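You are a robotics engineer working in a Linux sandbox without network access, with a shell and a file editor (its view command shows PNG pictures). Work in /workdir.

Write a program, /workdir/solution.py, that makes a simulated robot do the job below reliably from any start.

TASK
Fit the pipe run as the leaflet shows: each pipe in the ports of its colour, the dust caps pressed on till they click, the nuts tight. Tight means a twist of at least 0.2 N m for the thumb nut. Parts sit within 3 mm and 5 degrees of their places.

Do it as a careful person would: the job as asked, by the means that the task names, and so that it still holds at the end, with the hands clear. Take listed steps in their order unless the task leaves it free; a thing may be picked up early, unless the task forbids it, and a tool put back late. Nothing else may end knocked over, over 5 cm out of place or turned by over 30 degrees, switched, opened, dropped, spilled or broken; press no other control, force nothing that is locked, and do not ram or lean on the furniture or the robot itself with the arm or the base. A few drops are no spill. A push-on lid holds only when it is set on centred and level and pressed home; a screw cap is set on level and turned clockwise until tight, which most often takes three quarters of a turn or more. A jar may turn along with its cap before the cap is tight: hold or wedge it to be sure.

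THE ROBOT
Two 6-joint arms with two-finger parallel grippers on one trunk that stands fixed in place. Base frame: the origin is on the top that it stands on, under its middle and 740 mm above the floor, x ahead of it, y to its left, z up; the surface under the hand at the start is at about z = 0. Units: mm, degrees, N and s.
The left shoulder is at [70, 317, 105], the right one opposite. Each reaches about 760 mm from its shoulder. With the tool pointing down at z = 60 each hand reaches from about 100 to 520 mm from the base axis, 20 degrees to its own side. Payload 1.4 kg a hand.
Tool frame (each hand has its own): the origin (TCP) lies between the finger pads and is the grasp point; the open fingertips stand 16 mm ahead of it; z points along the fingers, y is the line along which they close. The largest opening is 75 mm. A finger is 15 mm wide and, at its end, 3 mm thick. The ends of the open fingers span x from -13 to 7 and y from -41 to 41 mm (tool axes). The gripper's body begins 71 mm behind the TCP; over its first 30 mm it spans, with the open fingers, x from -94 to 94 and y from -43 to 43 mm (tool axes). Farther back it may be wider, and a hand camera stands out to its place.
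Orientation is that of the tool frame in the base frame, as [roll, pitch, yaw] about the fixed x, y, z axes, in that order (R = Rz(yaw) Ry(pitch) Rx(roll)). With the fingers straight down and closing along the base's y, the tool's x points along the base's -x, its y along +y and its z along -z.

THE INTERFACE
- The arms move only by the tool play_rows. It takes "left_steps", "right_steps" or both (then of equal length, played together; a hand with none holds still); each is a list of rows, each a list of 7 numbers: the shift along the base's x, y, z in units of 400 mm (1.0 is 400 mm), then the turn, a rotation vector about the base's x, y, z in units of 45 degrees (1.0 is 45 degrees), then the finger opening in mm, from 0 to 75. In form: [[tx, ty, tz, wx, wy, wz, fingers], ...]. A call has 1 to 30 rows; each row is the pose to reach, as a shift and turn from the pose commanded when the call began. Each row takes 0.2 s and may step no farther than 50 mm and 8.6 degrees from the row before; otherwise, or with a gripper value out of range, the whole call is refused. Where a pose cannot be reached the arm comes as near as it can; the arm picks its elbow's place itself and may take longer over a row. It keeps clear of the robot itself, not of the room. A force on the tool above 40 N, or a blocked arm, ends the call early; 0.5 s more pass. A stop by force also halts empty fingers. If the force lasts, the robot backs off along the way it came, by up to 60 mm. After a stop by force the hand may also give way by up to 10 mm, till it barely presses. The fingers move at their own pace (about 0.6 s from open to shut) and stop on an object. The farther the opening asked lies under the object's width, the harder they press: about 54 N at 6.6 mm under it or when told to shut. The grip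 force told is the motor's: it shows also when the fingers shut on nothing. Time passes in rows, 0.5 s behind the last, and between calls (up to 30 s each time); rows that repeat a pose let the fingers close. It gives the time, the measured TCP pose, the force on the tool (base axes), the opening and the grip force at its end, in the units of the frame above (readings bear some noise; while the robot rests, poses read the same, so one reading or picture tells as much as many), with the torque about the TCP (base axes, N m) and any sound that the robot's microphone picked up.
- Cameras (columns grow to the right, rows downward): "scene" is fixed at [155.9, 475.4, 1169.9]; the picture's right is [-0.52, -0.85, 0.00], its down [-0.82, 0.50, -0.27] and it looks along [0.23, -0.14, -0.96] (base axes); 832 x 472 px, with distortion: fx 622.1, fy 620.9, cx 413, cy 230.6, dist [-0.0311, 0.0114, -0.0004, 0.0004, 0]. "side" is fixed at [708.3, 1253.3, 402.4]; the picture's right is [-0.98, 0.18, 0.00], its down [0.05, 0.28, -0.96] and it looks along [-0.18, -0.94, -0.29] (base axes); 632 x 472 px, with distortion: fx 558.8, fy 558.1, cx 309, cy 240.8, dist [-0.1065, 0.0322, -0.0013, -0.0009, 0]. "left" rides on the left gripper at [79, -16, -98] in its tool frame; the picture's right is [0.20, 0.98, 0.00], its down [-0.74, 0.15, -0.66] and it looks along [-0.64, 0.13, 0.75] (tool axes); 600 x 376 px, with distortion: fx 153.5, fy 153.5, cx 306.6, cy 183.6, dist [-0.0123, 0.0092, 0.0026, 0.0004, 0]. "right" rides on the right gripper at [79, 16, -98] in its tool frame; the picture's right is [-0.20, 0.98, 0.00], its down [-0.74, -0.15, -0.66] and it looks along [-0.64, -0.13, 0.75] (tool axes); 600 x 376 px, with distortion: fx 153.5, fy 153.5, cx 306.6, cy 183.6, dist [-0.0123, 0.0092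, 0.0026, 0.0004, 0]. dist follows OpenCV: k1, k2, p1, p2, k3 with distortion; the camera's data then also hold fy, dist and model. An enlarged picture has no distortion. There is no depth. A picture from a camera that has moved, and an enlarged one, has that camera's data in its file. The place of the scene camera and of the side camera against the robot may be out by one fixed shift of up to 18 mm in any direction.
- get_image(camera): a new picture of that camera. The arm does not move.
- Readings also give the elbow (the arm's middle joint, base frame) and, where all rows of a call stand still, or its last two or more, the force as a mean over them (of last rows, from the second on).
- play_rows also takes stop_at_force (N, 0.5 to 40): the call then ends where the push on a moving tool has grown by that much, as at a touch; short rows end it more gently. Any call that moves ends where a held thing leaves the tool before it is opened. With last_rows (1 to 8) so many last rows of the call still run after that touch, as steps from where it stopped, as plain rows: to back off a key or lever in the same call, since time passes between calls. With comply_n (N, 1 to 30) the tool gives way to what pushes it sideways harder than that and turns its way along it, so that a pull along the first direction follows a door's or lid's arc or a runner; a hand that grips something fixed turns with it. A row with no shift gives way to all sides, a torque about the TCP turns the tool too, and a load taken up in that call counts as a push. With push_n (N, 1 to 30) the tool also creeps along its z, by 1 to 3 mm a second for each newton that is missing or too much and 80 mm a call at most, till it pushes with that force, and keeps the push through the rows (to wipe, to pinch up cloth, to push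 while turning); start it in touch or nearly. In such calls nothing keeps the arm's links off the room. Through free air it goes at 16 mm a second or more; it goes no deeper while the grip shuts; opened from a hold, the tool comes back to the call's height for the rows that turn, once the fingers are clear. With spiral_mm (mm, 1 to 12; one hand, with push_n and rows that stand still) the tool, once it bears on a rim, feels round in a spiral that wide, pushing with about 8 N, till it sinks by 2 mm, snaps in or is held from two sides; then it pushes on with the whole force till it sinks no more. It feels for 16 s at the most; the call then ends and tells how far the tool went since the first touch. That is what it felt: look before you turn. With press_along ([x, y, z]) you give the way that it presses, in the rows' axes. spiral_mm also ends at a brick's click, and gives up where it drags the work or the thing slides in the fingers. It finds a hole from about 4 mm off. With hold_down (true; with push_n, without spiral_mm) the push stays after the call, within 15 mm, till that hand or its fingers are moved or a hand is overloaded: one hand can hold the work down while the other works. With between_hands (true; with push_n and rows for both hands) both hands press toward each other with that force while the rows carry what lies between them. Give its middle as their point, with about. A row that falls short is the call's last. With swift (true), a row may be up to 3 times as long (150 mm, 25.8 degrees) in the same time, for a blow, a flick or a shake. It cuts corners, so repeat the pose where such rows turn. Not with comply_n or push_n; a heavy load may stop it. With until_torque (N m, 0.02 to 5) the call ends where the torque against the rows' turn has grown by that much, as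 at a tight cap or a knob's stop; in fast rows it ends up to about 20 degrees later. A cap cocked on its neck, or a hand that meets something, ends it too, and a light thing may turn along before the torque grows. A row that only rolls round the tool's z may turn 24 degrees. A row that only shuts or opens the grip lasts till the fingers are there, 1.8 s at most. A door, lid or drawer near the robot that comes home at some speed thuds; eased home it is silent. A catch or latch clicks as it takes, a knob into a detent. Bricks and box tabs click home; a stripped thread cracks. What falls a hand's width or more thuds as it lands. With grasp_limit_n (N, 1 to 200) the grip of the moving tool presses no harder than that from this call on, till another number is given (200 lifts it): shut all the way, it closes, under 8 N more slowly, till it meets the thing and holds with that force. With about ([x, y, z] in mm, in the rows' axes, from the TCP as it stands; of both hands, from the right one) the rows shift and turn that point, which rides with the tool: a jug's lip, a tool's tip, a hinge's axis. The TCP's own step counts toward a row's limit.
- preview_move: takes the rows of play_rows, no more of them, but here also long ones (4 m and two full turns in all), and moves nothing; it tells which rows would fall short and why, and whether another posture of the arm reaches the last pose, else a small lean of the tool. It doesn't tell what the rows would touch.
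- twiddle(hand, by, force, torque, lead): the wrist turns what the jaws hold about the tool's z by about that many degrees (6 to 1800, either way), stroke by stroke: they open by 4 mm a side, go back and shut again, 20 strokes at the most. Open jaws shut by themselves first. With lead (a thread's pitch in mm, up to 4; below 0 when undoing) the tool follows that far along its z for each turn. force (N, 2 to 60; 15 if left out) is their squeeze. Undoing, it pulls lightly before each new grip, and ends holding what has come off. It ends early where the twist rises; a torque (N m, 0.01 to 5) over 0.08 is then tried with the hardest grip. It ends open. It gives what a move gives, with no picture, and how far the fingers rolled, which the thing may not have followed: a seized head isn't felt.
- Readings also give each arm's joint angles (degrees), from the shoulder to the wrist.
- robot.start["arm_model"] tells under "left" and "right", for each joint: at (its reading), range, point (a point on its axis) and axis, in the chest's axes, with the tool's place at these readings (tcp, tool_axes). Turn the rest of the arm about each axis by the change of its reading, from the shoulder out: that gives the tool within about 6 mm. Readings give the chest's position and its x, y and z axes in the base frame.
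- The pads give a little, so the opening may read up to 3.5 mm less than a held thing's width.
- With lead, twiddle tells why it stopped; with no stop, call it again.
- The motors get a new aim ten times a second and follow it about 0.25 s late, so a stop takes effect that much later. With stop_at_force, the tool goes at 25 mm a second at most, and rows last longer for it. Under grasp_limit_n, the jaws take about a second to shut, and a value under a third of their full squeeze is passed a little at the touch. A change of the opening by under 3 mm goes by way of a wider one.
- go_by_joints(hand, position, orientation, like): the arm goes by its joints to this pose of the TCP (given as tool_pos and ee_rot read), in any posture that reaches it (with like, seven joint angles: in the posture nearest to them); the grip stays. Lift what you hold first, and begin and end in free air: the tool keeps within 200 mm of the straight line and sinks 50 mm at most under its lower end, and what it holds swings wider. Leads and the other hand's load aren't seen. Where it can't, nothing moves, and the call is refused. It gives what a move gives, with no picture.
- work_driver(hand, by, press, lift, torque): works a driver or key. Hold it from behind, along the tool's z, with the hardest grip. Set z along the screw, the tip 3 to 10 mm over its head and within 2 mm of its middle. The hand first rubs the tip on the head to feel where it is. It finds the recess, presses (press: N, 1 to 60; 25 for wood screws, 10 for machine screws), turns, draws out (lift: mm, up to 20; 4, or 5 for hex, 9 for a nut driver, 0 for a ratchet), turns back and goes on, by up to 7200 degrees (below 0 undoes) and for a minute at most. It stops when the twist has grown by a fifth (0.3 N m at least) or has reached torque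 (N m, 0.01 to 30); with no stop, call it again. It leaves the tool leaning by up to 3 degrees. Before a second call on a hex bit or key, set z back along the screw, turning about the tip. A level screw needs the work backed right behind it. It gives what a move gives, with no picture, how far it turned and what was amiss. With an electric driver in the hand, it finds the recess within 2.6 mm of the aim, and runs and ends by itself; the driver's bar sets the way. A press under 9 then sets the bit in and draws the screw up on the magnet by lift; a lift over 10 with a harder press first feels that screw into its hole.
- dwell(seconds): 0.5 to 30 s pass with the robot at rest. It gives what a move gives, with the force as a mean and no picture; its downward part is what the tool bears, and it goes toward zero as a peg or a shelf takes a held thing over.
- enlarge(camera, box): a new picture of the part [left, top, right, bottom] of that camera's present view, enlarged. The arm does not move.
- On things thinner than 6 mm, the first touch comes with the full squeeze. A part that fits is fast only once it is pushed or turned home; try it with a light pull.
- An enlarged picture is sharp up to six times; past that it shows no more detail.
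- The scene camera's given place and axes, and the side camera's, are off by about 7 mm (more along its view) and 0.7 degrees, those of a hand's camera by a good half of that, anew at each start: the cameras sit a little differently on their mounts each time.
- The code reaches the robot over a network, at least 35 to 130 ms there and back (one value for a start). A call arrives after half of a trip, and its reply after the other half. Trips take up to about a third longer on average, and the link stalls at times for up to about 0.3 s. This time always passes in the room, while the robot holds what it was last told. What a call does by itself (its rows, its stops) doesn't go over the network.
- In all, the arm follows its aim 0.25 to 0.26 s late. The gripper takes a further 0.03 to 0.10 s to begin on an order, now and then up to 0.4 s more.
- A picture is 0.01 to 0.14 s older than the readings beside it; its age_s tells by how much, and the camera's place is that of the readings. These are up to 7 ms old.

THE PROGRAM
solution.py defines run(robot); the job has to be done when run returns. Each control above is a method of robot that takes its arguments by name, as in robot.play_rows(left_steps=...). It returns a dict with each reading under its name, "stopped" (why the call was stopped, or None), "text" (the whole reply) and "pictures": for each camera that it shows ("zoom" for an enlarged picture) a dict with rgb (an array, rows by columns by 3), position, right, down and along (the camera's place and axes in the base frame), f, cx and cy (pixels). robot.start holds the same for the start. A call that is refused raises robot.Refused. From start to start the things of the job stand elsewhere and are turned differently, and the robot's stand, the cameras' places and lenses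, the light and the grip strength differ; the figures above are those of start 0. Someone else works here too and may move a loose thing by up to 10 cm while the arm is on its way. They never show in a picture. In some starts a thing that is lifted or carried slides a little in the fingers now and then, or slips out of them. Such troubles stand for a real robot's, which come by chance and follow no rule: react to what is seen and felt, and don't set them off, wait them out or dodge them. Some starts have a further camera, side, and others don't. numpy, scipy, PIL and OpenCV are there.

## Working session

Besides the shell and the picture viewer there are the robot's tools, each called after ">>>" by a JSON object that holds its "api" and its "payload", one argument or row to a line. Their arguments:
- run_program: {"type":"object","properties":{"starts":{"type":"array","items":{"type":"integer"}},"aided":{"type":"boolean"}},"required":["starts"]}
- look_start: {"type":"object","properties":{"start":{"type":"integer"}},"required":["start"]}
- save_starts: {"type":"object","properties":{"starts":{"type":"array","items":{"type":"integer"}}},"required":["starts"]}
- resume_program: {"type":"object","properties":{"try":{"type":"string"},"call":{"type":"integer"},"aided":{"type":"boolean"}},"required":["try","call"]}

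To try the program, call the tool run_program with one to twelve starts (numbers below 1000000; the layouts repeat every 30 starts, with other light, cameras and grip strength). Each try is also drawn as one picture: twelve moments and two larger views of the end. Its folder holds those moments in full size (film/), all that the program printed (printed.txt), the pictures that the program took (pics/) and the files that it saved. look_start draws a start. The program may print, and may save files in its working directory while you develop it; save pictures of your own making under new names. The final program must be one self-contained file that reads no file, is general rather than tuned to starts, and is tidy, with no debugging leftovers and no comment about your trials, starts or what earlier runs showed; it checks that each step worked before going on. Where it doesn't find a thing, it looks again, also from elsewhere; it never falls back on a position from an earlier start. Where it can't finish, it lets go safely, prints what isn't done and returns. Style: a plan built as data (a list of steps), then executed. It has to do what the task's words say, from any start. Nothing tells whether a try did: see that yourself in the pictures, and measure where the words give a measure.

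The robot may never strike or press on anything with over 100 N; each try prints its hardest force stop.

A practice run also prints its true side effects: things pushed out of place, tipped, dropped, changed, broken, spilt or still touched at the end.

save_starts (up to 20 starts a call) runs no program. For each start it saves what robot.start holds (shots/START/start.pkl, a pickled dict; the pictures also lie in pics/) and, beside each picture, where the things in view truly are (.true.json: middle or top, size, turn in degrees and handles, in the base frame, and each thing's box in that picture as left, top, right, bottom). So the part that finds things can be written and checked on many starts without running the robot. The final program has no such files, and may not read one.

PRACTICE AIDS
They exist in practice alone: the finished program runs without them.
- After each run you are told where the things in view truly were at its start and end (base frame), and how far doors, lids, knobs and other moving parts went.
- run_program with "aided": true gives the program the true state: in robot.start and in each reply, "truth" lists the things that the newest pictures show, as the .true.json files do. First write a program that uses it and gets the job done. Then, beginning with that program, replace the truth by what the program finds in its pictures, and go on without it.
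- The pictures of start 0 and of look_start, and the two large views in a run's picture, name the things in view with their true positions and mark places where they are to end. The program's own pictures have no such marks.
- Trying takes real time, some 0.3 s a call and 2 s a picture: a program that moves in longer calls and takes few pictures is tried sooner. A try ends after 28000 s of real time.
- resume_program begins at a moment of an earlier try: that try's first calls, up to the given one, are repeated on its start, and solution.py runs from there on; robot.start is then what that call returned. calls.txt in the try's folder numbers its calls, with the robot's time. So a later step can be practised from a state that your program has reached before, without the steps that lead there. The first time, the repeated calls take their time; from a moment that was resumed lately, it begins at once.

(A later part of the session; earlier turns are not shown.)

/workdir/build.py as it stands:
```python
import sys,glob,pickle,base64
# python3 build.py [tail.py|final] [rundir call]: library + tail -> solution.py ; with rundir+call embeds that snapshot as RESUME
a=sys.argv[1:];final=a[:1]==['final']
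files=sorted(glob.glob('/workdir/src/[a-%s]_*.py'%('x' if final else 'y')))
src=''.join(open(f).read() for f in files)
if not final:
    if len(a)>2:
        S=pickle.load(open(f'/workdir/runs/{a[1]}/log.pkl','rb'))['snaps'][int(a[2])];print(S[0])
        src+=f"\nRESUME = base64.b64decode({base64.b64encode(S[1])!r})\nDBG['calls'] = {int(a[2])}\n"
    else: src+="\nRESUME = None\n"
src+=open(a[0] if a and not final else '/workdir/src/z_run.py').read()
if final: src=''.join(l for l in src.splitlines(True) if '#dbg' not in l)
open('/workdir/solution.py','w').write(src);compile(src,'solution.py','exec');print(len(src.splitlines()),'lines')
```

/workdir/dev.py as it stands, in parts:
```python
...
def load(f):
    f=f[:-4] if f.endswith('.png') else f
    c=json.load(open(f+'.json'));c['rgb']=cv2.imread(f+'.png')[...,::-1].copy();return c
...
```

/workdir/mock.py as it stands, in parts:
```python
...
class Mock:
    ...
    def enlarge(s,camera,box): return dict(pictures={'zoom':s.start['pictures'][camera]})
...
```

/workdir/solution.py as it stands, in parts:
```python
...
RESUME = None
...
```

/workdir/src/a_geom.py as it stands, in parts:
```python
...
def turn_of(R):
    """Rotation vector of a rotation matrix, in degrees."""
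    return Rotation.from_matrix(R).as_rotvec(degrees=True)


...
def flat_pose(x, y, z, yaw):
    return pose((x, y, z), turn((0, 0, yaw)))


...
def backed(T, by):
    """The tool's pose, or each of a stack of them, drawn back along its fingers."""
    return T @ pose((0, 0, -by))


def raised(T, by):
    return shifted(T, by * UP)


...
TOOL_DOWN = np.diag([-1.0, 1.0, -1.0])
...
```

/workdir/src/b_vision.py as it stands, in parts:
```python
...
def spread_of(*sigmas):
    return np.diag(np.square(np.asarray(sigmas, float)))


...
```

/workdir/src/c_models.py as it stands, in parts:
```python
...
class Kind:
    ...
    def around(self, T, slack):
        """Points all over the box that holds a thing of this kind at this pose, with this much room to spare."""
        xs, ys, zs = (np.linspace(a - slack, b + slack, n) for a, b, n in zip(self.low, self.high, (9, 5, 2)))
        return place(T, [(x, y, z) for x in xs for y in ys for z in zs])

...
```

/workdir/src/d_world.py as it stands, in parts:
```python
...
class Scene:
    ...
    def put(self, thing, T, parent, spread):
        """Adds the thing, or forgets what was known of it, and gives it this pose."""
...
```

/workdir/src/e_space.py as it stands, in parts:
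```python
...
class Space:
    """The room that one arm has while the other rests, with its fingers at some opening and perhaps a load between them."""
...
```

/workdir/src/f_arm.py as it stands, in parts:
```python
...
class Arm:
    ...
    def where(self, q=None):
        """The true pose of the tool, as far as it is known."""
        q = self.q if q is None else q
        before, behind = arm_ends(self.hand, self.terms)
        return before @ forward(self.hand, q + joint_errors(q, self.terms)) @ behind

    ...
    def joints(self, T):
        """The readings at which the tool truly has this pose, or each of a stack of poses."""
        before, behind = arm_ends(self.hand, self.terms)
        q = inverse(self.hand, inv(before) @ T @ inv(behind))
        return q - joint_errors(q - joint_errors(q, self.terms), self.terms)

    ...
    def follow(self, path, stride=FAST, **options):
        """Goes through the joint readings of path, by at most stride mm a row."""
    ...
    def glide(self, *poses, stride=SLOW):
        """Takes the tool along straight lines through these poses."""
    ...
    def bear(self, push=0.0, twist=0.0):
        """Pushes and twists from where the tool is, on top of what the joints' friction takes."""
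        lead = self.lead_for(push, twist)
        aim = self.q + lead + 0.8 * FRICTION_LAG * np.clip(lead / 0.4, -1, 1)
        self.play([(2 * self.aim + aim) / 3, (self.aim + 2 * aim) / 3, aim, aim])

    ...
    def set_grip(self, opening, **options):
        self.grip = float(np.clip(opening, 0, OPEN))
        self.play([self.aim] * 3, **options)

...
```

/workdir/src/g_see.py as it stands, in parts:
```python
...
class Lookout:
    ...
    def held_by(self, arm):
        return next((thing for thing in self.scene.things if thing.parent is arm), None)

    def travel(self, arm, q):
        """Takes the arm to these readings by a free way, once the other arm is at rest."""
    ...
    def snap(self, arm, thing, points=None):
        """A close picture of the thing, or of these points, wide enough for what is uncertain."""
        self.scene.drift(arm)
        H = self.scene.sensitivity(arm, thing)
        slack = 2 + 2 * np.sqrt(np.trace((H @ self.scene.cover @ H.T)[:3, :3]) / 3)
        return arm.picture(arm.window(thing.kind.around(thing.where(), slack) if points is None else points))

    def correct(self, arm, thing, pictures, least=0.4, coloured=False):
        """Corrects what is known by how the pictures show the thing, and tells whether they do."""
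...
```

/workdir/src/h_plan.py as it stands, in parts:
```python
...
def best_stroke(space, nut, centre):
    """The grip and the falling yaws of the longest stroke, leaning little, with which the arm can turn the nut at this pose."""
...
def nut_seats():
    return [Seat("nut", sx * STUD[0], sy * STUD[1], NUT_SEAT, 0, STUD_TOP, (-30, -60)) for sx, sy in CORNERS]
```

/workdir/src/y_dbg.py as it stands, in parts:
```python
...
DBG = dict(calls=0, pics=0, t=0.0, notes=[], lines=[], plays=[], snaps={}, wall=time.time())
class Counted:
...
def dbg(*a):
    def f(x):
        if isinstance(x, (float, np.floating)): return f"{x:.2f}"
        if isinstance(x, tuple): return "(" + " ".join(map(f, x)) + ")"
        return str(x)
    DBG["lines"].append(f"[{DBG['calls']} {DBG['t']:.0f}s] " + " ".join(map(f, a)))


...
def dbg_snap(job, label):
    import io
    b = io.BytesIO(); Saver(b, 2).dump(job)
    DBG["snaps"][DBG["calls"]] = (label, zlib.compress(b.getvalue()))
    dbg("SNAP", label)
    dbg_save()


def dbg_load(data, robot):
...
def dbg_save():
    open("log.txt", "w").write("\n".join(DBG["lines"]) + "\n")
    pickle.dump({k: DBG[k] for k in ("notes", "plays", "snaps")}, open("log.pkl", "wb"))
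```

```bash
cd /workdir && cat t21.py mock.py ed.py view.py mv.py t25.py dev.py truth.py; ls runs | tail -30
```

```text
# dry run of the skills with the kinematic mock and vision switched off
from t19 import *
exec(open('src/z_run.py').read())
real_fit=fit_body
fit_body=lambda p,c,s,g,*a,**k: Fit(g,np.eye(6),1.,50.)
import t19,dev;dev.fit_body=fit_body
for s in map(int,sys.argv[1:]):
    job=true_job(s,Fitter);m=job.arms[0].robot._robot
    for a in job.arms: m.q[a.hand]=a.q.copy();a.anchor()
    Lookout.correct=lambda *a,**k:True
    pr=m.play_rows
    def play_rows(**k):
        r=pr(**k)
        for h in SIDE:
            if r[h+'_grip_width']==0: r[h+'_grip_width']=m.cur.width-1
        r['text']='heard: snap';return r
    m.play_rows=play_rows;os.chdir('/tmp');t0=time.time()
    try:
      for _,seats,skill in PLAN:
        for seat in seats:
            if any(p.kind is seat.kind and p.parent is None for p in job.parts): m.cur=seat.kind;job.fill(seat,skill)
    except Exception: print(traceback.format_exc()[-900:])
    open('/tmp/dry.txt','w').write('\n'.join(DBG['lines']));print(s,m.t,m.n,time.time()-t0,[l[:150] for l in DBG['lines'] if 'TROUBLE' in l or 'RIM' in l][:5]);DBG['lines'].clear();os.chdir('/workdir')
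# kinematic stand-in for the robot: checks row limits, no physics, blank pictures
from dev import *
class Mock:
    class Refused(Exception): pass
    def __init__(s,start):
        s.start=pickle.load(open(f'/workdir/shots/{start}/start.pkl','rb'));s.t=0;s.n=0
        s.q={h:joints_of(h,s.start[h+'_joint angles']) for h in SIDE};s.cmd={h:forward(h,s.q[h]) for h in SIDE};s.w={h:75 for h in SIDE}
    def reply(s):
        r=dict(t=s.t,stopped=None,text='');s.n+=1
        for h in SIDE:
            T=forward(h,s.q[h]);q=s.q[h];k=-SIDE[h]
            r.update({h+'_tool_pos':T[:3,3].round(1),h+'_ee_rot':Rotation.from_matrix(T[:3,:3]).as_euler('xyz',degrees=True).round(1),h+'_joint angles':np.round([k*q[0],q[1],0,q[2],q[3],90-k*q[4],-k*q[5]],1),h+'_grip_width':s.w[h],h+'_grasp_force':0,h+'_force':[0,0,0],h+'_moment':[0,0,0]})
        return r
    def go(s,h,T):
        s.cmd[h]=T;c=inverse(h,T);s.q[h]=np.clip(s.q[h],c-FRICTION_LAG*.9,c+FRICTION_LAG*.9)
    def go_by_joints(s,hand,position,orientation):
        s.go(hand,pose(position,Rotation.from_euler('xyz',orientation,degrees=True).as_matrix()));return s.reply()
    def play_rows(s,left_steps=None,right_steps=None,**k):
        for h,rows in (('left',left_steps),('right',right_steps)):
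            if rows is None: continue
            assert 1<=len(rows)<=30;O=s.cmd[h]
            for r in rows:
                T=pose(O[:3,3]+np.array(r[:3])*400,turn(np.array(r[3:6])*45)@O[:3,:3]);d=nudge_of(inv(s.cmd[h])@T)
                assert np.linalg.norm(d[:3])<=50 and np.linalg.norm(d[3:])<=8.6,d
                s.go(h,T);s.w[h]=r[6];s.t+=.2
        s.t+=.6;return s.reply()
    def get_image(s,camera): return dict(pictures={camera:s.start['pictures'][camera]})
    def enlarge(s,camera,box): return dict(pictures={'zoom':s.start['pictures'][camera]})
if __name__=='__main__':
    ns={};exec(open('/workdir/solution.py').read(),ns);os.makedirs('/tmp/mock',exist_ok=True);os.chdir('/tmp/mock')
    for st in sys.argv[1:]:
        m=Mock(int(st));ns['run'](m);print(st,m.t,m.n)
def sub(f,a,b,all=False):
    f='/workdir/src/'+f if '/' not in f else f
    s=open(f).read(); assert a in s,(f,a); open(f,'w').write(s.replace(a,b) if all else s.replace(a,b,1))
def cut(f,a,b,new):
    "replace from the start of a up to (not including) b"
    f='/workdir/src/'+f if '/' not in f else f
    s=open(f).read(); i=s.index(a); j=s.index(b,i+1) if b else len(s); open(f,'w').write(s[:i]+new+s[j:])
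# python3 view.py rundir [filter words...] : overlays of logged fits -> v/a.png ; options c=cols s=scale n=from:to raw
from dev import *
def run_log(r): return pickle.load(open(f'/workdir/runs/{r}/log.pkl','rb'))
def run_pic(r,call):
    F=sorted(glob.glob(f'/workdir/runs/{r}/pics/*_zoom.png'),key=lambda f:int(os.path.basename(f).split('_')[0]))
    C=[int(l.split()[0]) for l in open(f'/workdir/runs/{r}/calls.txt') if 'enlarge' in l]
    return Picture(load(F[C.index(call)-len(C)]))
def overlay(r,n,k=0,raw=False,scale=1):
    p=run_pic(r,n['pics'][k]);K=all_kinds();solids=gripper_solids(n['width']) if n['kind']=='fingers' else K[n['kind']].solids
    others=[(K[a].solids,T) for a,T in n['others'] if a!='room']+([] if n['kind']=='fingers' else [(gripper_solids(n['width']),n['tool'])])
    if raw: return cv2.resize(p.rgb[...,::-1],None,fx=scale,fy=scale,interpolation=cv2.INTER_CUBIC)
    return draw(p,n['camera'],solids,n['pose'],others,scale,col=(255,0,255) if n['seen'] else (255,255,0),spacing=7)
if __name__=='__main__':
    r=sys.argv[1];o=dict(a.split('=') for a in sys.argv[2:] if '=' in a);w=[a for a in sys.argv[2:] if '=' not in a and a!='raw']
    lo,hi=map(int,o.get('n','0:99999').split(':'))
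    N=[n for n in run_log(r)['notes'] if lo<=n['call']<=hi and all(any(y in n['tag']+' '+n['kind']+(' ok' if n['seen'] else ' NO') for y in x.split('|')) for x in w)][:int(o.get('m',24))]
    sc=float(o.get('s',0.6));ims=[];lab=[]
    for n in N:
        for k in range(len(n['pics'])):
            ims.append(overlay(r,n,k,'raw' in sys.argv,max(1,sc)));lab.append(f"{n['pics'][k]} {n['kind']} {n['support']:.2f}")
    mont(ims,'/workdir/v/a.png',int(o.get('c',4)),min(sc,1),lab);print(len(ims))
# python3 mv.py cols scale [raw] run:call ... : overlays for listed (run, picture call) pairs -> v/a.png
from view import *
c,sc=int(sys.argv[1]),float(sys.argv[2]);ims=[];lab=[]
for a in sys.argv[3:]:
    if a=='raw': continue
    r,calls=a.split(':');N=run_log(r)['notes']
    for call in map(int,calls.split(',')):
        n=[n for n in N if call in n['pics']]
        if n: ims.append(overlay(r,n[-1],n[-1]['pics'].index(call),'raw' in sys.argv,max(1,sc)));lab.append(f"{r[9:]}:{call} {n[-1]['support']:.2f}")
        else: ims.append(cv2.resize(run_pic(r,call).rgb[...,::-1],None,fx=max(1,sc),fy=max(1,sc)));lab.append(f"{r[9:]}:{call}")
mont(ims,'/workdir/v/a.png',c,min(sc,1),lab)
# free-depth fits of seated caps / held nuts against the fixture
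from view import *
import dev
R=[f'011_start{s}' for s in (1,2,4,5,6,7,8,9)]
K=all_kinds()
def prep(r,n):
    n['p']=run_pic(r,n['pics'][0]);n['o']=[(K[a].solids,T) for a,T in n['others'] if a!='room']+[(gripper_solids(n['width']),n['tool'])];n['r']=r;return n
def seated(word):
    out=[]
    for r in R:
        calls=[int(l[1:].split()[0]) for l in open(f'runs/{r}/log.txt') if 'SEATED' in l and word in l]
        for n in run_log(r)['notes']:
            if n['call'] in calls and word in n['kind']:
                F=[T for a,T in n['others'] if a=='base plate'][0];L=inv(F)@n['guess'];n['true']=F@L;out.append(prep(r,n))
    return out
def depth(n,solids,T,sp=(6,6,6,.5,.5,.01)):
    f=fit_body([n['p']],n['camera'],solids,T,spread_of(*sp),n['o'],start=n['pose']);ray=unit(T[:3,3]-n['camera'][:3,3]);d=f.pose[:3,3]-T[:3,3]
    C=np.linalg.inv(f.info+np.linalg.inv(spread_of(*sp)))[:3,:3];rl=T[:3,:3].T@ray
    return d@ray,f.support,np.sqrt(rl@C@rl),*(T[:3,:3].T@(d-ray*(d@ray)))
if __name__=='__main__':
  D=seated('cap');print(len(D))
  for fin in (0,1):
    dev.FINEST=fin
    for r,h,rough,shade in ((8.9,18,.6,.28),(8.9,17.4,.3,0),(9,17.4,.3,0),(9,17.8,.3,0),(9,17,.3,0),(9,17.4,.5,0)):
        A=np.array([depth(n,[post(0,0,0,h,r,RGB['cap'],1.,rough=rough,shade=shade)],n['true']) for n in D]);print(fin,r,h,rough,shade,'mean',A.mean(0),'sd',A.std(0),'minsup',A[:,1].min().round(2))
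import pickle,sys,json,glob,time,os
for f in sorted(glob.glob('/workdir/src/[a-y]_*.py')): exec(compile(open(f).read(),f,'exec'))
from mont import mont
np.set_printoptions(precision=2,suppress=True,linewidth=200)
def load(f):
    f=f[:-4] if f.endswith('.png') else f
    c=json.load(open(f+'.json'));c['rgb']=cv2.imread(f+'.png')[...,::-1].copy();return c
def draw(p,camera,solids,T,others=(),scale=2,im=None,col=(255,0,255),spacing=5):
    if im is None: im=cv2.resize(p.rgb[...,::-1],None,fx=scale,fy=scale,interpolation=cv2.INTER_CUBIC)
    e=Edges(p,camera,solids,T,others,spacing)
    if len(e.points):
      for u,v in p.pixels(place(inv(camera)@T,e.points)): cv2.circle(im,(int(((u+.5)*scale-.5)*16),int(((v+.5)*scale-.5)*16)),12,col,-1,cv2.LINE_AA,4)
    return im
def plot(series,w=300,h=260,title='',line=True):
    im=np.full((h,w,3),255,np.uint8);X=np.concatenate([s[0] for s in series]);Y=np.concatenate([s[1] for s in series])
    x0,x1,y0,y1=X.min(),X.max()+1e-9,Y.min(),Y.max()+1e-9
    for (x,y),c in zip(series,[(200,0,0),(0,140,255),(0,150,0),(0,0,220),(150,0,150),(0,0,0)]):
        P=np.c_[10+(np.array(x)-x0)/(x1-x0)*(w-20),h-25-(np.array(y)-y0)/(y1-y0)*(h-45)].astype(np.int32)
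        if line: cv2.polylines(im,[P],False,c,1,cv2.LINE_AA)
        for p in P: cv2.circle(im,tuple(map(int,p)),2,c,-1)
    cv2.putText(im,f'{title} x {x0:.2f}..{x1:.2f} y {y0:.2f}..{y1:.2f}',(3,h-6),0,.4,(0,0,0),1,cv2.LINE_AA);return im
def LOG(s,run='008'):
    L=pickle.load(open(f'/workdir/runs/{run}_start{s}/log.pkl','rb'))
    for l in L:
        for d in l['pics']: d['rgb']=cv2.imdecode(d['rgb'],1)
    return L
from truth import truth
def true_things(s):
    out=[]
    for t in truth(s):
        n=t['name'].split();c=t['centre'];yaw=t['yaw']+(90 if t['size'][1]>t['size'][0]+5 else 0)
        if 'pipe' in n: out.append((n[0],flat_pose(c[0],c[1],t['foot_top_z'][0]+pipe_height(n[0]),yaw),t['tilt']))
        else: out.append((n[0] if 'block' in n else n[1],flat_pose(c[0],c[1],0,yaw),t['tilt']))
    return out
def true_base(s):
    G=[T for n,T,_ in true_things(s) if n=='green'][0]
    return G@flat_pose(-35.5,-390,-G[2,3],-90)
import json,glob,numpy as np
def truth(s):
    out=[]
    for f in sorted(glob.glob(f'/workdir/shots/{s}/pics/*.true.json')):
        for t in json.load(open(f))['things']:
            if not any(t['name']==o['name'] and np.allclose(t['centre'],o['centre'],atol=2) for o in out): out.append(t)
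    return out
004_start10
004_start13
004_start3
005_start18
006_start18
007_start0
007_start11
007_start13
007_start18
007_start2
007_start3
008_start0
008_start11
008_start13
008_start18
008_start2
009_start0
009_start13
009_start18
009_start2
010_start2
010_start5
011_start1
011_start2
011_start4
011_start5
011_start6
011_start7
011_start8
011_start9
```

```bash
cd /workdir && tail -75 runs/011_start2/log.txt | cut -c1-230; ls runs/011_start2 runs/011_start2/film | head -40
```

```text
[576 795s] closed 21.40 55.30 off [-0.3  -0.   -0.99 -0.   -0.32  0.  ]
[578 797s] hold across 1.11 sup 0.64 [ 0.47 -0.47 -0.69  0.01 -0.22 -0.71] 
[578 797s] correct r cream block pic [578] ok sup 0.63 n 164 moved [ 0.1 -0.4 -0.4  0.  -0.1 -0.8] at [ 312. -506.   25.]
[582 804s] hold across 0.14 sup 0.63 [ 0.04  0.07 -0.07 -0.    0.08  0.02] 
[582 804s] correct r cream block pic [582] ok sup 0.63 n 141 moved [ 0.   0.  -0.  -0.   0.1 -0. ] at [ 306. -262.  120.]
[583 804s] correct r base plate pic [583] ok sup 0.75 n 423 moved [ 0.3 -0.4  0.3 -0.1 -0.1  0.1] at [ 305. -217.    0.]
[585 806s] hold across 0.15 sup 0.63 [ 0.17  0.06 -0.15 -0.02 -0.05  0.08] 
[585 806s] correct r cream block pic [585] ok sup 0.63 n 144 moved [ 0.  0. -0. -0. -0.  0.] at [ 305. -261.  112.]
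[586 806s] correct r base plate pic [586] ok sup 0.76 n 387 moved [-0.3  0.1 -0.3  0.  -0.  -0.1] at [ 305. -216.   -0.]
[587 808s] step 28.00 miss [ 0.44 -0.03 28.4   0.41 -0.22 26.15] lag [-0.32  0.2   0.66 -0.89 -0.54 -0.5 ] F [-1.  -1.   0.8] push -4.25
[588 809s] step 27.27 miss [ 0.42  0.1  28.4   0.4  -0.09 26.15] lag [-0.32 -0.66  0.57 -0.47  0.61  0.69] F [ 1.3  1.7 -0.8] push -10.39
[589 810s] step 27.27 miss [ 0.42  0.1  28.4   0.4  -0.09 26.15] lag [-0.32 -0.76  0.57 -0.47  0.51  0.78] F [1.7 0.1 0.2] push -11.10
[590 811s] step 27.27 miss [ 0.47 -0.3  28.4   0.45 -0.44 26.15] lag [-0.24 -0.86  0.57 -0.47  0.51  0.76] F [-0.1  1.1  0.2] push -11.81
[591 813s] step 27.27 miss [ 0.5  -0.32 28.15  0.47 -0.42 25.97] lag [-0.24 -0.93  0.49 -0.39  0.64  0.81] F [3.6 0.2 0.4] push -12.33
[592 814s] step 25.06 miss [ 0.58 -0.25 25.72  0.52 -0.25 22.04] lag [-0.24  0.13  0.55 -0.39  0.73  0.79] F [-2.1 -0.5  0.5] push -4.79
[593 815s] step 21.88 miss [ 0.68 -0.19 25.09  0.61  0.17 21.  ] lag [-0.22  0.61  0.65 -0.39  0.72  0.31] F [-0.1  0.7  1.4] push -1.35
[594 816s] step 21.04 miss [ 0.55 -0.21 23.13  0.42  0.13 17.77] lag [-0.22  0.24  0.73 -0.42  0.51 -0.78] F [-1.8 -0.1  0.6] push -3.95
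[595 818s] step 18.45 miss [ 0.45  0.13 21.06  0.25 -0.22 14.39] lag [-0.21  0.11  0.83 -0.45  0.51 -0.63] F [-1.8  1.1  0.4] push -4.86
[596 819s] lower [ 0.47  0.16  1.61  0.46 -0.27  0.55] push -16.05
[597 820s] press 3 [ 0.84  0.18  1.27  0.84 -0.2   0.12] F [-0.9  0.5  4.3] push 0.90 []
[598 822s] press 6 [ 1.2   0.23  0.96  1.19 -0.15 -0.18] F [-2.   0.5  6.1] push 4.24 []
[602 826s] correct r base plate pic [602] ok sup 0.76 n 371 moved [-0.3  0.8 -0.1  0.1  0.1  0. ] at [ 306. -216.    0.]
[603 826s] correct r cream block pic [603] ok sup 0.70 n 145 moved [ 0.1 -0.1  0.3 -1.1  0.2 -0.1] at [ 305. -262.   81.]
[603 826s] SEATED cream block [0.47 0.03]
[603 826s] SNAP 15 thumb nut
[603 826s] plan thumb nut direct right 4.18 relay None
[603 826s] carry right [ 0. -8.  0.] [-1.25  0.   21.82] from [ 431. -320.    0.] to [ 361. -171.   97.]
[606 834s] shows thumb nut (0.08 1.00) (0.00 1.00)
[606 834s] correct r thumb nut pic [606] NO sup 0.45 n 87 moved [-0.1 -1.2  0.2 -0.  -0.   0. ] at [ 431. -321.    0.]
[606 834s] TROUBLE Lost the thumb nut is not where it was
[612 843s] correct r base plate pic [612] ok sup 0.73 n 322 moved [ 0.4 -0.2  1.4 -0.1 -0.1 -0. ] at [ 305. -217.    2.]
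[613 843s] correct r leaflet pic [613] ok sup 0.61 n 210 moved [-0.4  1.3  4.5  0.1  0.  -0.3] at [ 490. -215.    8.]
[615 843s] shows thumb nut (0.94 1.00) (0.00 1.00)
[615 843s] identify r thumb nut pic [615] ok sup 0.71 n 53 moved [-0.8 -0.1  0.3 -0.  -0.1 -0. ] at [ 429. -320.    0.]
[615 843s] plan thumb nut direct right 4.25 relay None
[615 843s] carry right [ 0. -8.  0.] [-1.25  0.   21.82] from [ 430. -320.    0.] to [ 360. -171.   97.]
[618 852s] shows thumb nut (0.59 1.00) (0.00 1.00)
[618 852s] correct r thumb nut pic [618] ok sup 0.45 n 86 moved [ 0.9 -0.7  0.3  0.  -0.  -0. ] at [ 430. -321.    0.]
[620 853s] shows thumb nut (0.26 1.00) (0.00 1.00)
[620 853s] correct r thumb nut pic [620] NO sup 0.48 n 89 moved [-0.1 -0.1  0.3  0.  -0.   0. ] at [ 430. -321.    0.]
[620 853s] TROUBLE Lost the thumb nut is not where it was
[626 862s] correct r base plate pic [626] ok sup 0.73 n 310 moved [ 0.4 -0.8  0.8 -0.2 -0.1  0.1] at [ 304. -217.    1.]
[628 862s] shows thumb nut (0.95 1.00) (0.00 1.00)
[628 862s] identify r thumb nut pic [628] ok sup 0.73 n 56 moved [ 0.2 -1.4  0.7 -0.  -0.1  0. ] at [ 430. -321.    1.]
[628 862s] plan thumb nut direct right 4.17 relay None
[628 862s] carry right [ 0. -8.  0.] [-1.25  0.   21.82] from [ 430. -321.    0.] to [ 360. -171.   97.]
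[631 871s] shows thumb nut (0.30 1.00) (0.00 1.00)
[631 871s] correct r thumb nut pic [631] ok sup 0.46 n 89 moved [ 0.  -0.4  0.3  0.  -0.   0. ] at [ 430. -321.    0.]
[632 874s] grasp miss [0.71 2.37 2.17] push 0.98
[633 875s] grasp miss [-2.95  0.25 -2.03] push -0.41
[634 876s] grasp miss [-3.05 -0.01 -2.27] push -6.80
[635 878s] grasp miss [-0.68 -0.01 -2.34] push -8.25
[636 879s] grasp miss [ 0.27  0.2  -2.01] push -9.48
[638 882s] closed 25.60 54.70 off [-0.93 -0.    0.34 -0.   -0.78 -0.  ]
[640 884s] hold across 0.35 sup 0.41 [ 0.95  0.03 -0.57  0.   -0.39  0.  ] 
[640 884s] correct r thumb nut pic [640] ok sup 0.42 n 81 moved [ 0.2  0.1 -0.  -0.   0.   0. ] at [ 428. -321.   23.]
[644 889s] hold across 0.11 sup 0.57 [-0.11  0.01  0.27 -0.01 -0.28  0.  ] 
[644 889s] correct r thumb nut pic [644] ok sup 0.56 n 67 moved [ 0.  -0.   0.1 -0.  -0.1 -0. ] at [ 360. -168.  119.]
[645 889s] correct r base plate pic [645] ok sup 0.72 n 287 moved [ 0.6 -1.   0.6 -0.3 -0.1 -0.1] at [ 304. -217.    1.]
[647 891s] hold across 0.09 sup 0.58 [-0.02 -0.    0.15 -0.   -0.32 -0.  ] 
[647 891s] correct r thumb nut pic [647] ok sup 0.57 n 69 moved [-0.  -0.   0.  -0.  -0.1 -0. ] at [ 362. -170.  111.]
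[648 891s] correct r base plate pic [648] ok sup 0.79 n 259 moved [-0.9  1.3 -0.1  0.1  0.1  0. ] at [ 306. -216.    0.]
[649 892s] step 12.00 miss [-1.1  -0.04 12.42] lag [-0.32  0.67  0.5   0.37 -0.44  0.42] F [-2.6 -0.4 -0.5] push -0.58
[650 894s] step 12.00 miss [-1.06 -0.37 11.23] lag [-0.32  0.52  0.5  -0.78 -0.34  0.42] F [-2.9 -0.8  0.3] push -1.28
[651 895s] step 11.23 miss [ 0.53  0.06 11.12] lag [-0.32  0.48  0.5  -0.67  0.63 -0.39] F [-1.5 -1.   1. ] push -1.46
[652 896s] step 11.12 miss [-0.81  0.04 11.14] lag [-0.32  0.47  0.5   0.37  0.51 -0.34] F [-1.8 -0.4 -0.4] push -1.53
[653 897s] step 11.14 miss [-1.68  0.08 11.16] lag [-0.31  0.47  0.49 -0.91  0.46 -0.34] F [-2.  -0.6 -0.1] push -1.53
[654 898s] step 9.16 miss [-1.27  0.18  9.54] lag [-0.31  0.52  0.49 -1.18  0.4   0.51] F [-2.4 -1.   1. ] push -1.30
[655 900s] nut rests [-1.6   0.16  7.81] 0.90 []
[656 901s] nut rests [-1.65  0.15  7.49] 3.04 []
[657 903s] nut turned -20 [-1.25  0.35  7.3 ] -10.13 [-0.68 -1.4   2.11 -2.15 -0.75 -1.06] []
[659 905s] nut turned -40 [0.04 0.89 7.31] -9.04 [-0.67 -1.17  1.83 -1.58 -0.95 -1.21] []
[661 907s] nut turned -60 [0.12 0.84 7.45] -9.16 [-0.57 -1.19  1.9  -0.08 -1.08 -1.11] []
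[663 909s] nut pulled 0.42 [ -3.6   0.1 -10.1]
[664 910s] SNAP nut held
runs/011_start2:
calls.txt
film
film.png
log.pkl
log.txt
pics
printed.txt
solution.py

runs/011_start2/film:
00_0s.png
01_42s.png
02_85s.png
03_125s.png
04_177s.png
05_250s.png
06_310s.png
07_429s.png
08_590s.png
09_729s.png
10_837s.png
11_910s.png
```

```bash
cd /workdir && cat t19.py t24.py && tail -30 runs/011_start2/calls.txt | cut -c1-200 && cat runs/011_start2/printed.txt | tail
```

```text
# offline: plan all steps on true layouts
from dev import *
from mock import Mock
def true_job(s,cls=None):
    job=(cls or Lookout)(Counted(Mock(s)));sc=job.scene
    sc.put(job.fixture,true_base(s),None,spread_of(1,1,1,.1,.1,.1))
    sc.put(Thing(ROOM,np.eye(4)),np.eye(4),job.fixture,np.zeros((6,6)));sc.put(job.tray,TRAY_PLACE,job.fixture,np.zeros((6,6)));sc.put(job.leaflet,shifted(LEAFLET_PLACE,(0,-8,0)),job.fixture,np.zeros((6,6)))
    for a in job.arms:
        a.q=a.rest=np.r_[a.q[0],HOME[1:]]
    for a in job.arms:
        sp=Space(sc,a,OPEN);a.q=a.rest=max([np.r_[o*SIDE[a.hand],HOME[1:]] for o in (90,60,120,30,0)],key=sp.gap)
    for n,T,tilt in true_things(s):
        t=Thing(KINDS[n],T);job.parts.append(t);sc.put(t,T,None,spread_of(1,1,1,.1,.1,.1))
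    return job
if __name__=='__main__':
  for s in map(int,sys.argv[1:]):
    job=true_job(s);out=[];t0=time.time()
    for k,seat in cap_seats()[:1]+block_seats('black')+pipe_seats('yellow','blue','red')+block_seats('brown')+pipe_seats('purple','green')+block_seats('cream')+nut_seats():
        th=[p for p in job.parts if p.kind is KINDS[k] and p.parent is None][0];txt=k[:3]+':'
        try:
            for i in range(3):
                c,final=Planner(job.scene,job.fixture,th,seat).best()
                d=turn_of(c.grip[:3,:3]@TOOL_DOWN);txt+=f"{c.arm.hand[0]}{c.cost:.0f}"+(f"({d[0]:.0f},{d[1]:.0f})" if np.abs(d).max()>12 else '')+('' if final else '>')
                th.pose=c.goal
                if final: break
        except Trouble as e: txt+='FAIL'
        th.pose,th.parent=seat.pose,job.fixture;out.append(txt)
    print(s,f'{time.time()-t0:.0f}s',' '.join(out),flush=True)
from view import *
R=[f'011_start{s}' for s in (1,2,4,5,6,7,8,9)]
rows=[]
for r in R:
    last={}
    for n in run_log(r)['notes']:
        if n['kind']=='base plate' and n['tag']=='correct' and n['seen']:
            d=nudge_of(inv(n['guess'])@n['pose']);S=n['spread']
            # express at tool point
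            C=carry_over(inv(n['tool'])@n['guess']);dt=C@d;St=C@S@C.T
            far=n['h'] in last and np.linalg.norm(last[n['h']][:3,3]-n['tool'][:3,3])>60
            rows.append((r[9:],n['call'],far,d@np.linalg.solve(S,d)/6,*dt,*np.sqrt(np.diag(St))));last[n['h']]=n['tool']
A=np.array([x[2:] for x in rows],float)
for far in (0,1):
    B=A[A[:,0]==far];print(far,len(B),'chi2 mean/median/90',B[:,1].mean().round(2),np.median(B[:,1]).round(2),np.percentile(B[:,1],90).round(2),'rms',np.sqrt((B[:,2:8]**2).mean(0)),'pred',np.sqrt((B[:,8:]**2).mean(0)))
for x in sorted(rows,key=lambda x:-x[3])[:8]: print(x[:3],np.array(x[3:]).round(1))
# lags in free air after travel, by elbow angle and direction
P=[]
for r in R:
    pl=run_log(r)['plays'];prev={}
    for p in pl:
        if p['h'] in prev and p['T'][2,3]>70 and p['squeeze']<5:
            d=p['q']-prev[p['h']]['q'];P.append((int(r[9:])*2+(p['h']=='left'),*p['q'],*d,*(p['aim']-p['q'])))
        prev[p['h']]=p
P=np.array(P)
for j in range(6):
    s=''
    for lo,hi in ((20,45),(45,65),(65,90),(90,130)):
        m=(P[:,3]>lo)&(P[:,3]<=hi)
        for sg in (1,-1):
            k=m&(P[:,7+j]*sg>1);s+=f" {P[k,13+j].mean():5.2f}+-{P[k,13+j].std():.2f}({k.sum():3d})" if k.any() else ' -'
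        s+=' |'
    print(j+1,s)
for a in np.unique(P[:,0]):
    print(int(a),[[np.median(P[k,13+j]).round(1) if k.any() else None for sg in (1,-1) for k in [(P[:,0]==a)&(P[:,7+j]*sg>1)]] for j in range(6)].__repr__().replace('np.float64',''))
635 877.7 s play_rows
636 878.9 s play_rows
637 880.1 s play_rows
638 881.5 s play_rows
639 883.6 s play_rows
640 883.7 s enlarge
641 885.5 s play_rows
642 887.9 s play_rows
643 888.9 s play_rows
644 889.0 s enlarge
645 889.3 s enlarge
646 890.6 s play_rows
647 890.7 s enlarge
648 890.9 s enlarge
649 892.3 s play_rows
650 893.5 s play_rows
651 894.7 s play_rows
652 896.0 s play_rows
653 897.2 s play_rows
654 898.5 s play_rows
655 899.9 s play_rows
656 901.3 s play_rows
657 903.1 s play_rows
658 903.3 s enlarge
659 905.1 s play_rows
660 905.2 s enlarge
661 907.0 s play_rows
662 907.2 s enlarge
663 908.6 s play_rows
664 910.0 s play_rows
  File "solution.py", line 1976, in run
    job.fill(seat, skill)
    ~~~~~~~~^^^^^^^^^^^^^
  File "solution.py", line 1835, in fill
    return skill(handling, seat)
  File "solution.py", line 1798, in screw_on
    raise KeyError
KeyError

15 910.0 193 1387.3885190486908
```

View /workdir/runs/011_start2/film.png

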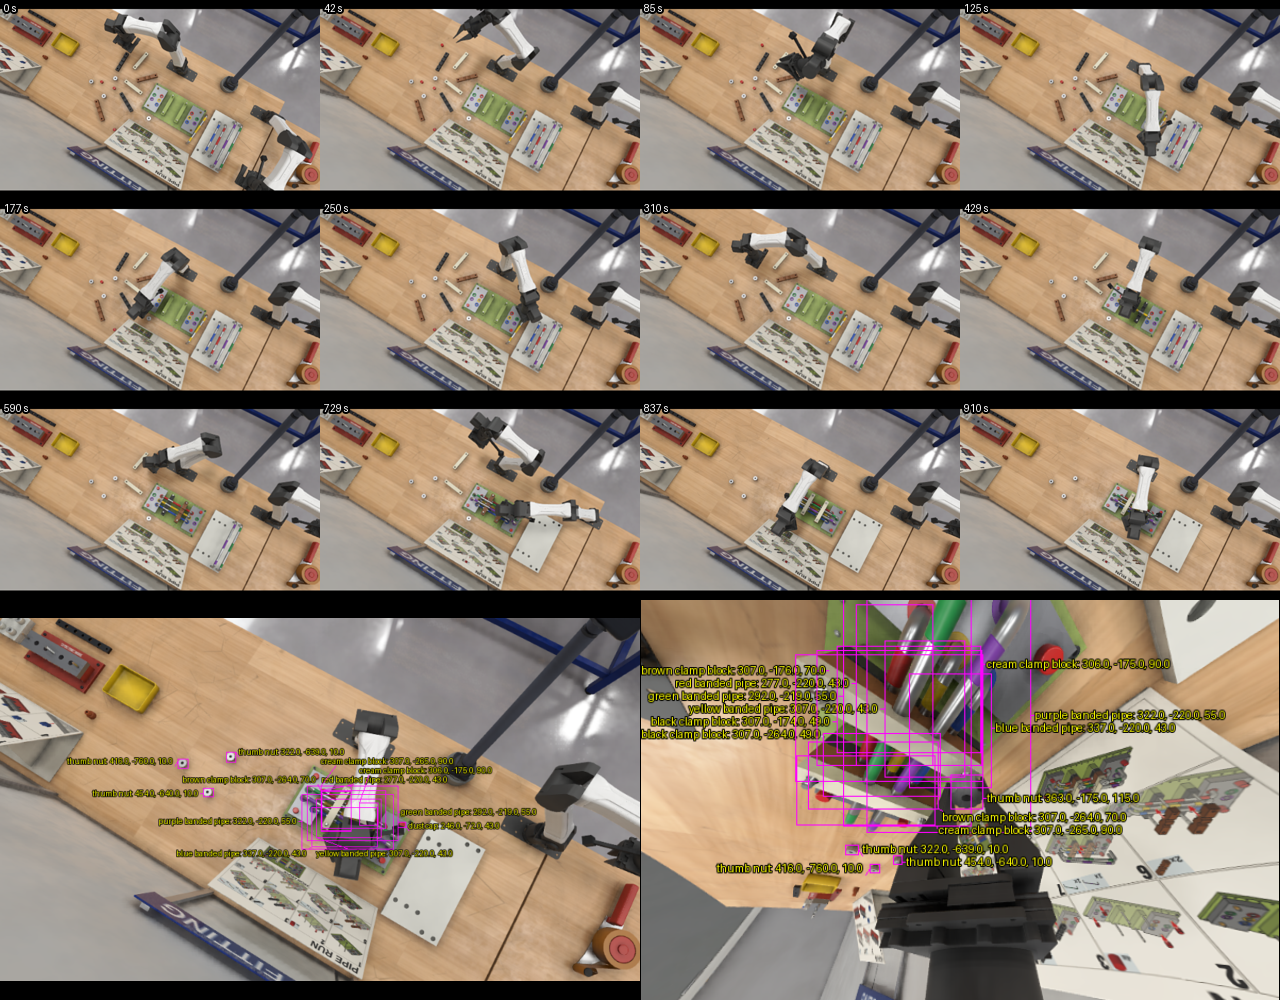

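```bash
cd /workdir
cat > e7.py <<'E'


def true_nut(robot, arm, job):
    r = robot.enlarge(camera=arm.hand, box=[200, 100, 420, 238])
    at = arm.where()[:3, 3]
    t = [t for t in r.get("truth", []) if "nut" in t["name"]]
    t = sorted(t, key=lambda t: np.linalg.norm(np.array(t["centre"]) - at))[:1]
    return [{k: v for k, v in x.items() if k not in ("box", "boxes", "size", "name")} for x in t]


def run(robot):
    robot = Counted(robot)
    try:
        job = dbg_load(RESUME, robot)
        arm = job.arms[1]; nut = job.held_by(arm); seat = nut_seats()[0]
        dbg("truth", true_nut(robot, arm, job))
        job.scene.put(nut, raised(seat.pose, 7.5), job.fixture, spread_of(.4, .4, 1, .3, .3, .3))
        arm.set_grip(35)
        dbg("truth", true_nut(robot, arm, job))
        g, yaws = best_stroke(Space(job.scene, arm, 35, nut), nut, nut.where())
        dbg("stroke", turn_of(g[:3, :3] @ TOOL_DOWN), yaws[0], yaws[-1])
        mid = len(yaws) // 2
        yaws = yaws[max(0, mid - 15):mid + 16]
        def path(h): return arm.joints(np.array([job.fixture.where() @ raised(seat.pose, h) @ flat_pose(0, 0, 0, y) @ g for y in yaws]))
        h = 7.5
        arm.glide(backed(arm.where(), 28))
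        job.travel(arm, arm.joints(backed(arm.where(path(h)[0]), 28)))
        job.correct(arm, job.fixture, [job.snap(arm, job.fixture, nut.kind.around(nut.where(), 70))], 0.3)
        arm.glide(arm.where(path(h)[0]))
        tight = False
        for k in range(16):
            P = path(h)
            arm.set_grip(0, grasp_limit_n=20)
            dbg("gripped", arm.width, arm.squeeze)
            for part in (P[1:16], P[16:]):
                try:
                    arm.follow(list(part), 19.9, until_torque=0.3)
                except Stopped as s:
                    tight = True
                    dbg("stop", DBG["plays"][-1]["text"])
                p = DBG["plays"][-1]
                dbg("turned", k, "lag", p["aim"] - p["q"], "F", p["force"], "M", p["moment"], arm.sounds, true_nut(robot, arm, job))
                if tight: break
            t = true_nut(robot, arm, job)
            if t: h = t[0]["centre"][2] - 107.5
            if tight: break
            arm.set_grip(35)
            arm.follow(list(path(h)[::-1]), 19.9)
        dbg_snap(job, "tight")
        arm.set_grip(0, grasp_limit_n=200)
        for tw in (0.1, 0.2, 0.3, 0.45, 0.6, 0.8, 1.0, 1.3, 1.6, 2.0, 2.5):
            q0 = arm.q.copy()
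            arm.bear(0, tw); p = DBG["plays"][-1]
            dbg("twist", tw, "moved", arm.q - q0, "lag", p["aim"] - p["q"], "M", p["moment"], arm.width, arm.squeeze, arm.sounds, true_nut(robot, arm, job))
        arm.bear(0); arm.set_grip(35); arm.glide(backed(arm.where(), 40))
        dbg("end", true_nut(robot, arm, job))
    except Exception:
        print(traceback.format_exc()[-600:])
    dbg_save()
E
python3 build.py e7.py 011_start2 664 && python3 - <<'E'
import json,glob
t=json.load(open(sorted(glob.glob('/workdir/shots/2/pics/*.true.json'))[1]))
print([x for x in t['things'] if 'nut' in x['name']][:1], t.keys())
E
```

```text
nut held
2011 lines
[{'name': 'thumb nut', 'centre': [454.0, -640.0, 10.0], 'size': [27.0, 27.0, 20.0], 'yaw': 44.0, 'tilt': 0, 'foot_top_z': [0.0, 20.0], 'box': [336, 246, 345, 256]}] dict_keys(['time_s', 'things'])
```

>>> {"api": "resume_program", "payload": {
  "try": "011_start2",
  "call": 664,
  "aided": true
}}

```text
start 2: the program ran to its end; ended at 1276 s after 180 calls; force stops 0; side effects: none; picture: runs/012_start2/film.png
truly, at the start (base frame, mm): red banded pipe middle [342.0, 95.0, 27.0], turned 0.0 degrees; yellow banded pipe middle [343.0, -41.0, 23.0], turned 174.0 degrees; blue banded pipe middle [342.0, 58.0, 27.0], turned 0.0 degrees; green banded pipe middle [342.0, 169.0, 39.0], turned 0.0 degrees; purple banded pipe middle [342.0, 132.0, 39.0], turned 0.0 degrees; black clamp block middle [204.0, -662.0, 9.0], turned -88.0 degrees; black clamp block middle [416.0, -499.0, 9.0], turned -28.0 degrees; brown clamp block middle [218.0, -466.0, 12.0], turned 45.0 degrees; brown clamp block middle [544.0, -615.0, 12.0], turned -39.0 degrees; cream clamp block middle [140.0, -561.0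, 8.0], turned -99.0 degrees; cream clamp block middle [312.0, -510.0, 8.0], turned -8.0 degrees; thumb nut middle [454.0, -640.0, 10.0], turned 44.0 degrees; thumb nut middle [416.0, -760.0, 10.0], turned 134.0 degrees; thumb nut middle [322.0, -639.0, 10.0], turned -77.0 degrees; thumb nut middle [432.0, -325.0, 10.0], turned 32.0 degrees; dust cap middle [384.0, -704.0, 9.0], turned 5.0 degrees
truly, at the end (base frame, mm): red banded pipe middle [277.0, -220.0, 43.0], turned 90.0 degrees; yellow banded pipe middle [307.0, -219.0, 43.0], turned -90.0 degrees; blue banded pipe middle [337.0, -220.0, 43.0], turned -90.0 degrees; green banded pipe middle [292.0, -219.0, 55.0], turned -90.0 degrees; purple banded pipe middle [322.0, -219.0, 55.0], turned -90.0 degrees; black clamp block middle [307.0, -174.0, 49.0], turned -90.0 degrees; black clamp block middle [307.0, -264.0, 49.0], turned 90.0 degrees; brown clamp block middle [307.0, -175.0, 70.0], turned 90.0 degrees; brown clamp block middle [307.0, -264.0, 70.0], turned -90.0 degrees; cream clamp block middle [306.0, -175.0, 90.0], turned -90.0 degrees; cream clamp block middle [307.0, -265.0, 90.0], turned 90.0 degrees; thumb nut middle [454.0, -640.0, 10.0], turned 44.0 degrees; thumb nut middle [416.0, -760.0, 10.0], turned 134.0 degrees; thumb nut middle [322.0, -639.0, 10.0], turned -77.0 degrees; thumb nut middle [363.0, -175.0, 108.0], turned -22.0 degrees; dust cap middle [246.0, -72.0, 43.0], turned 105.0 degrees
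```

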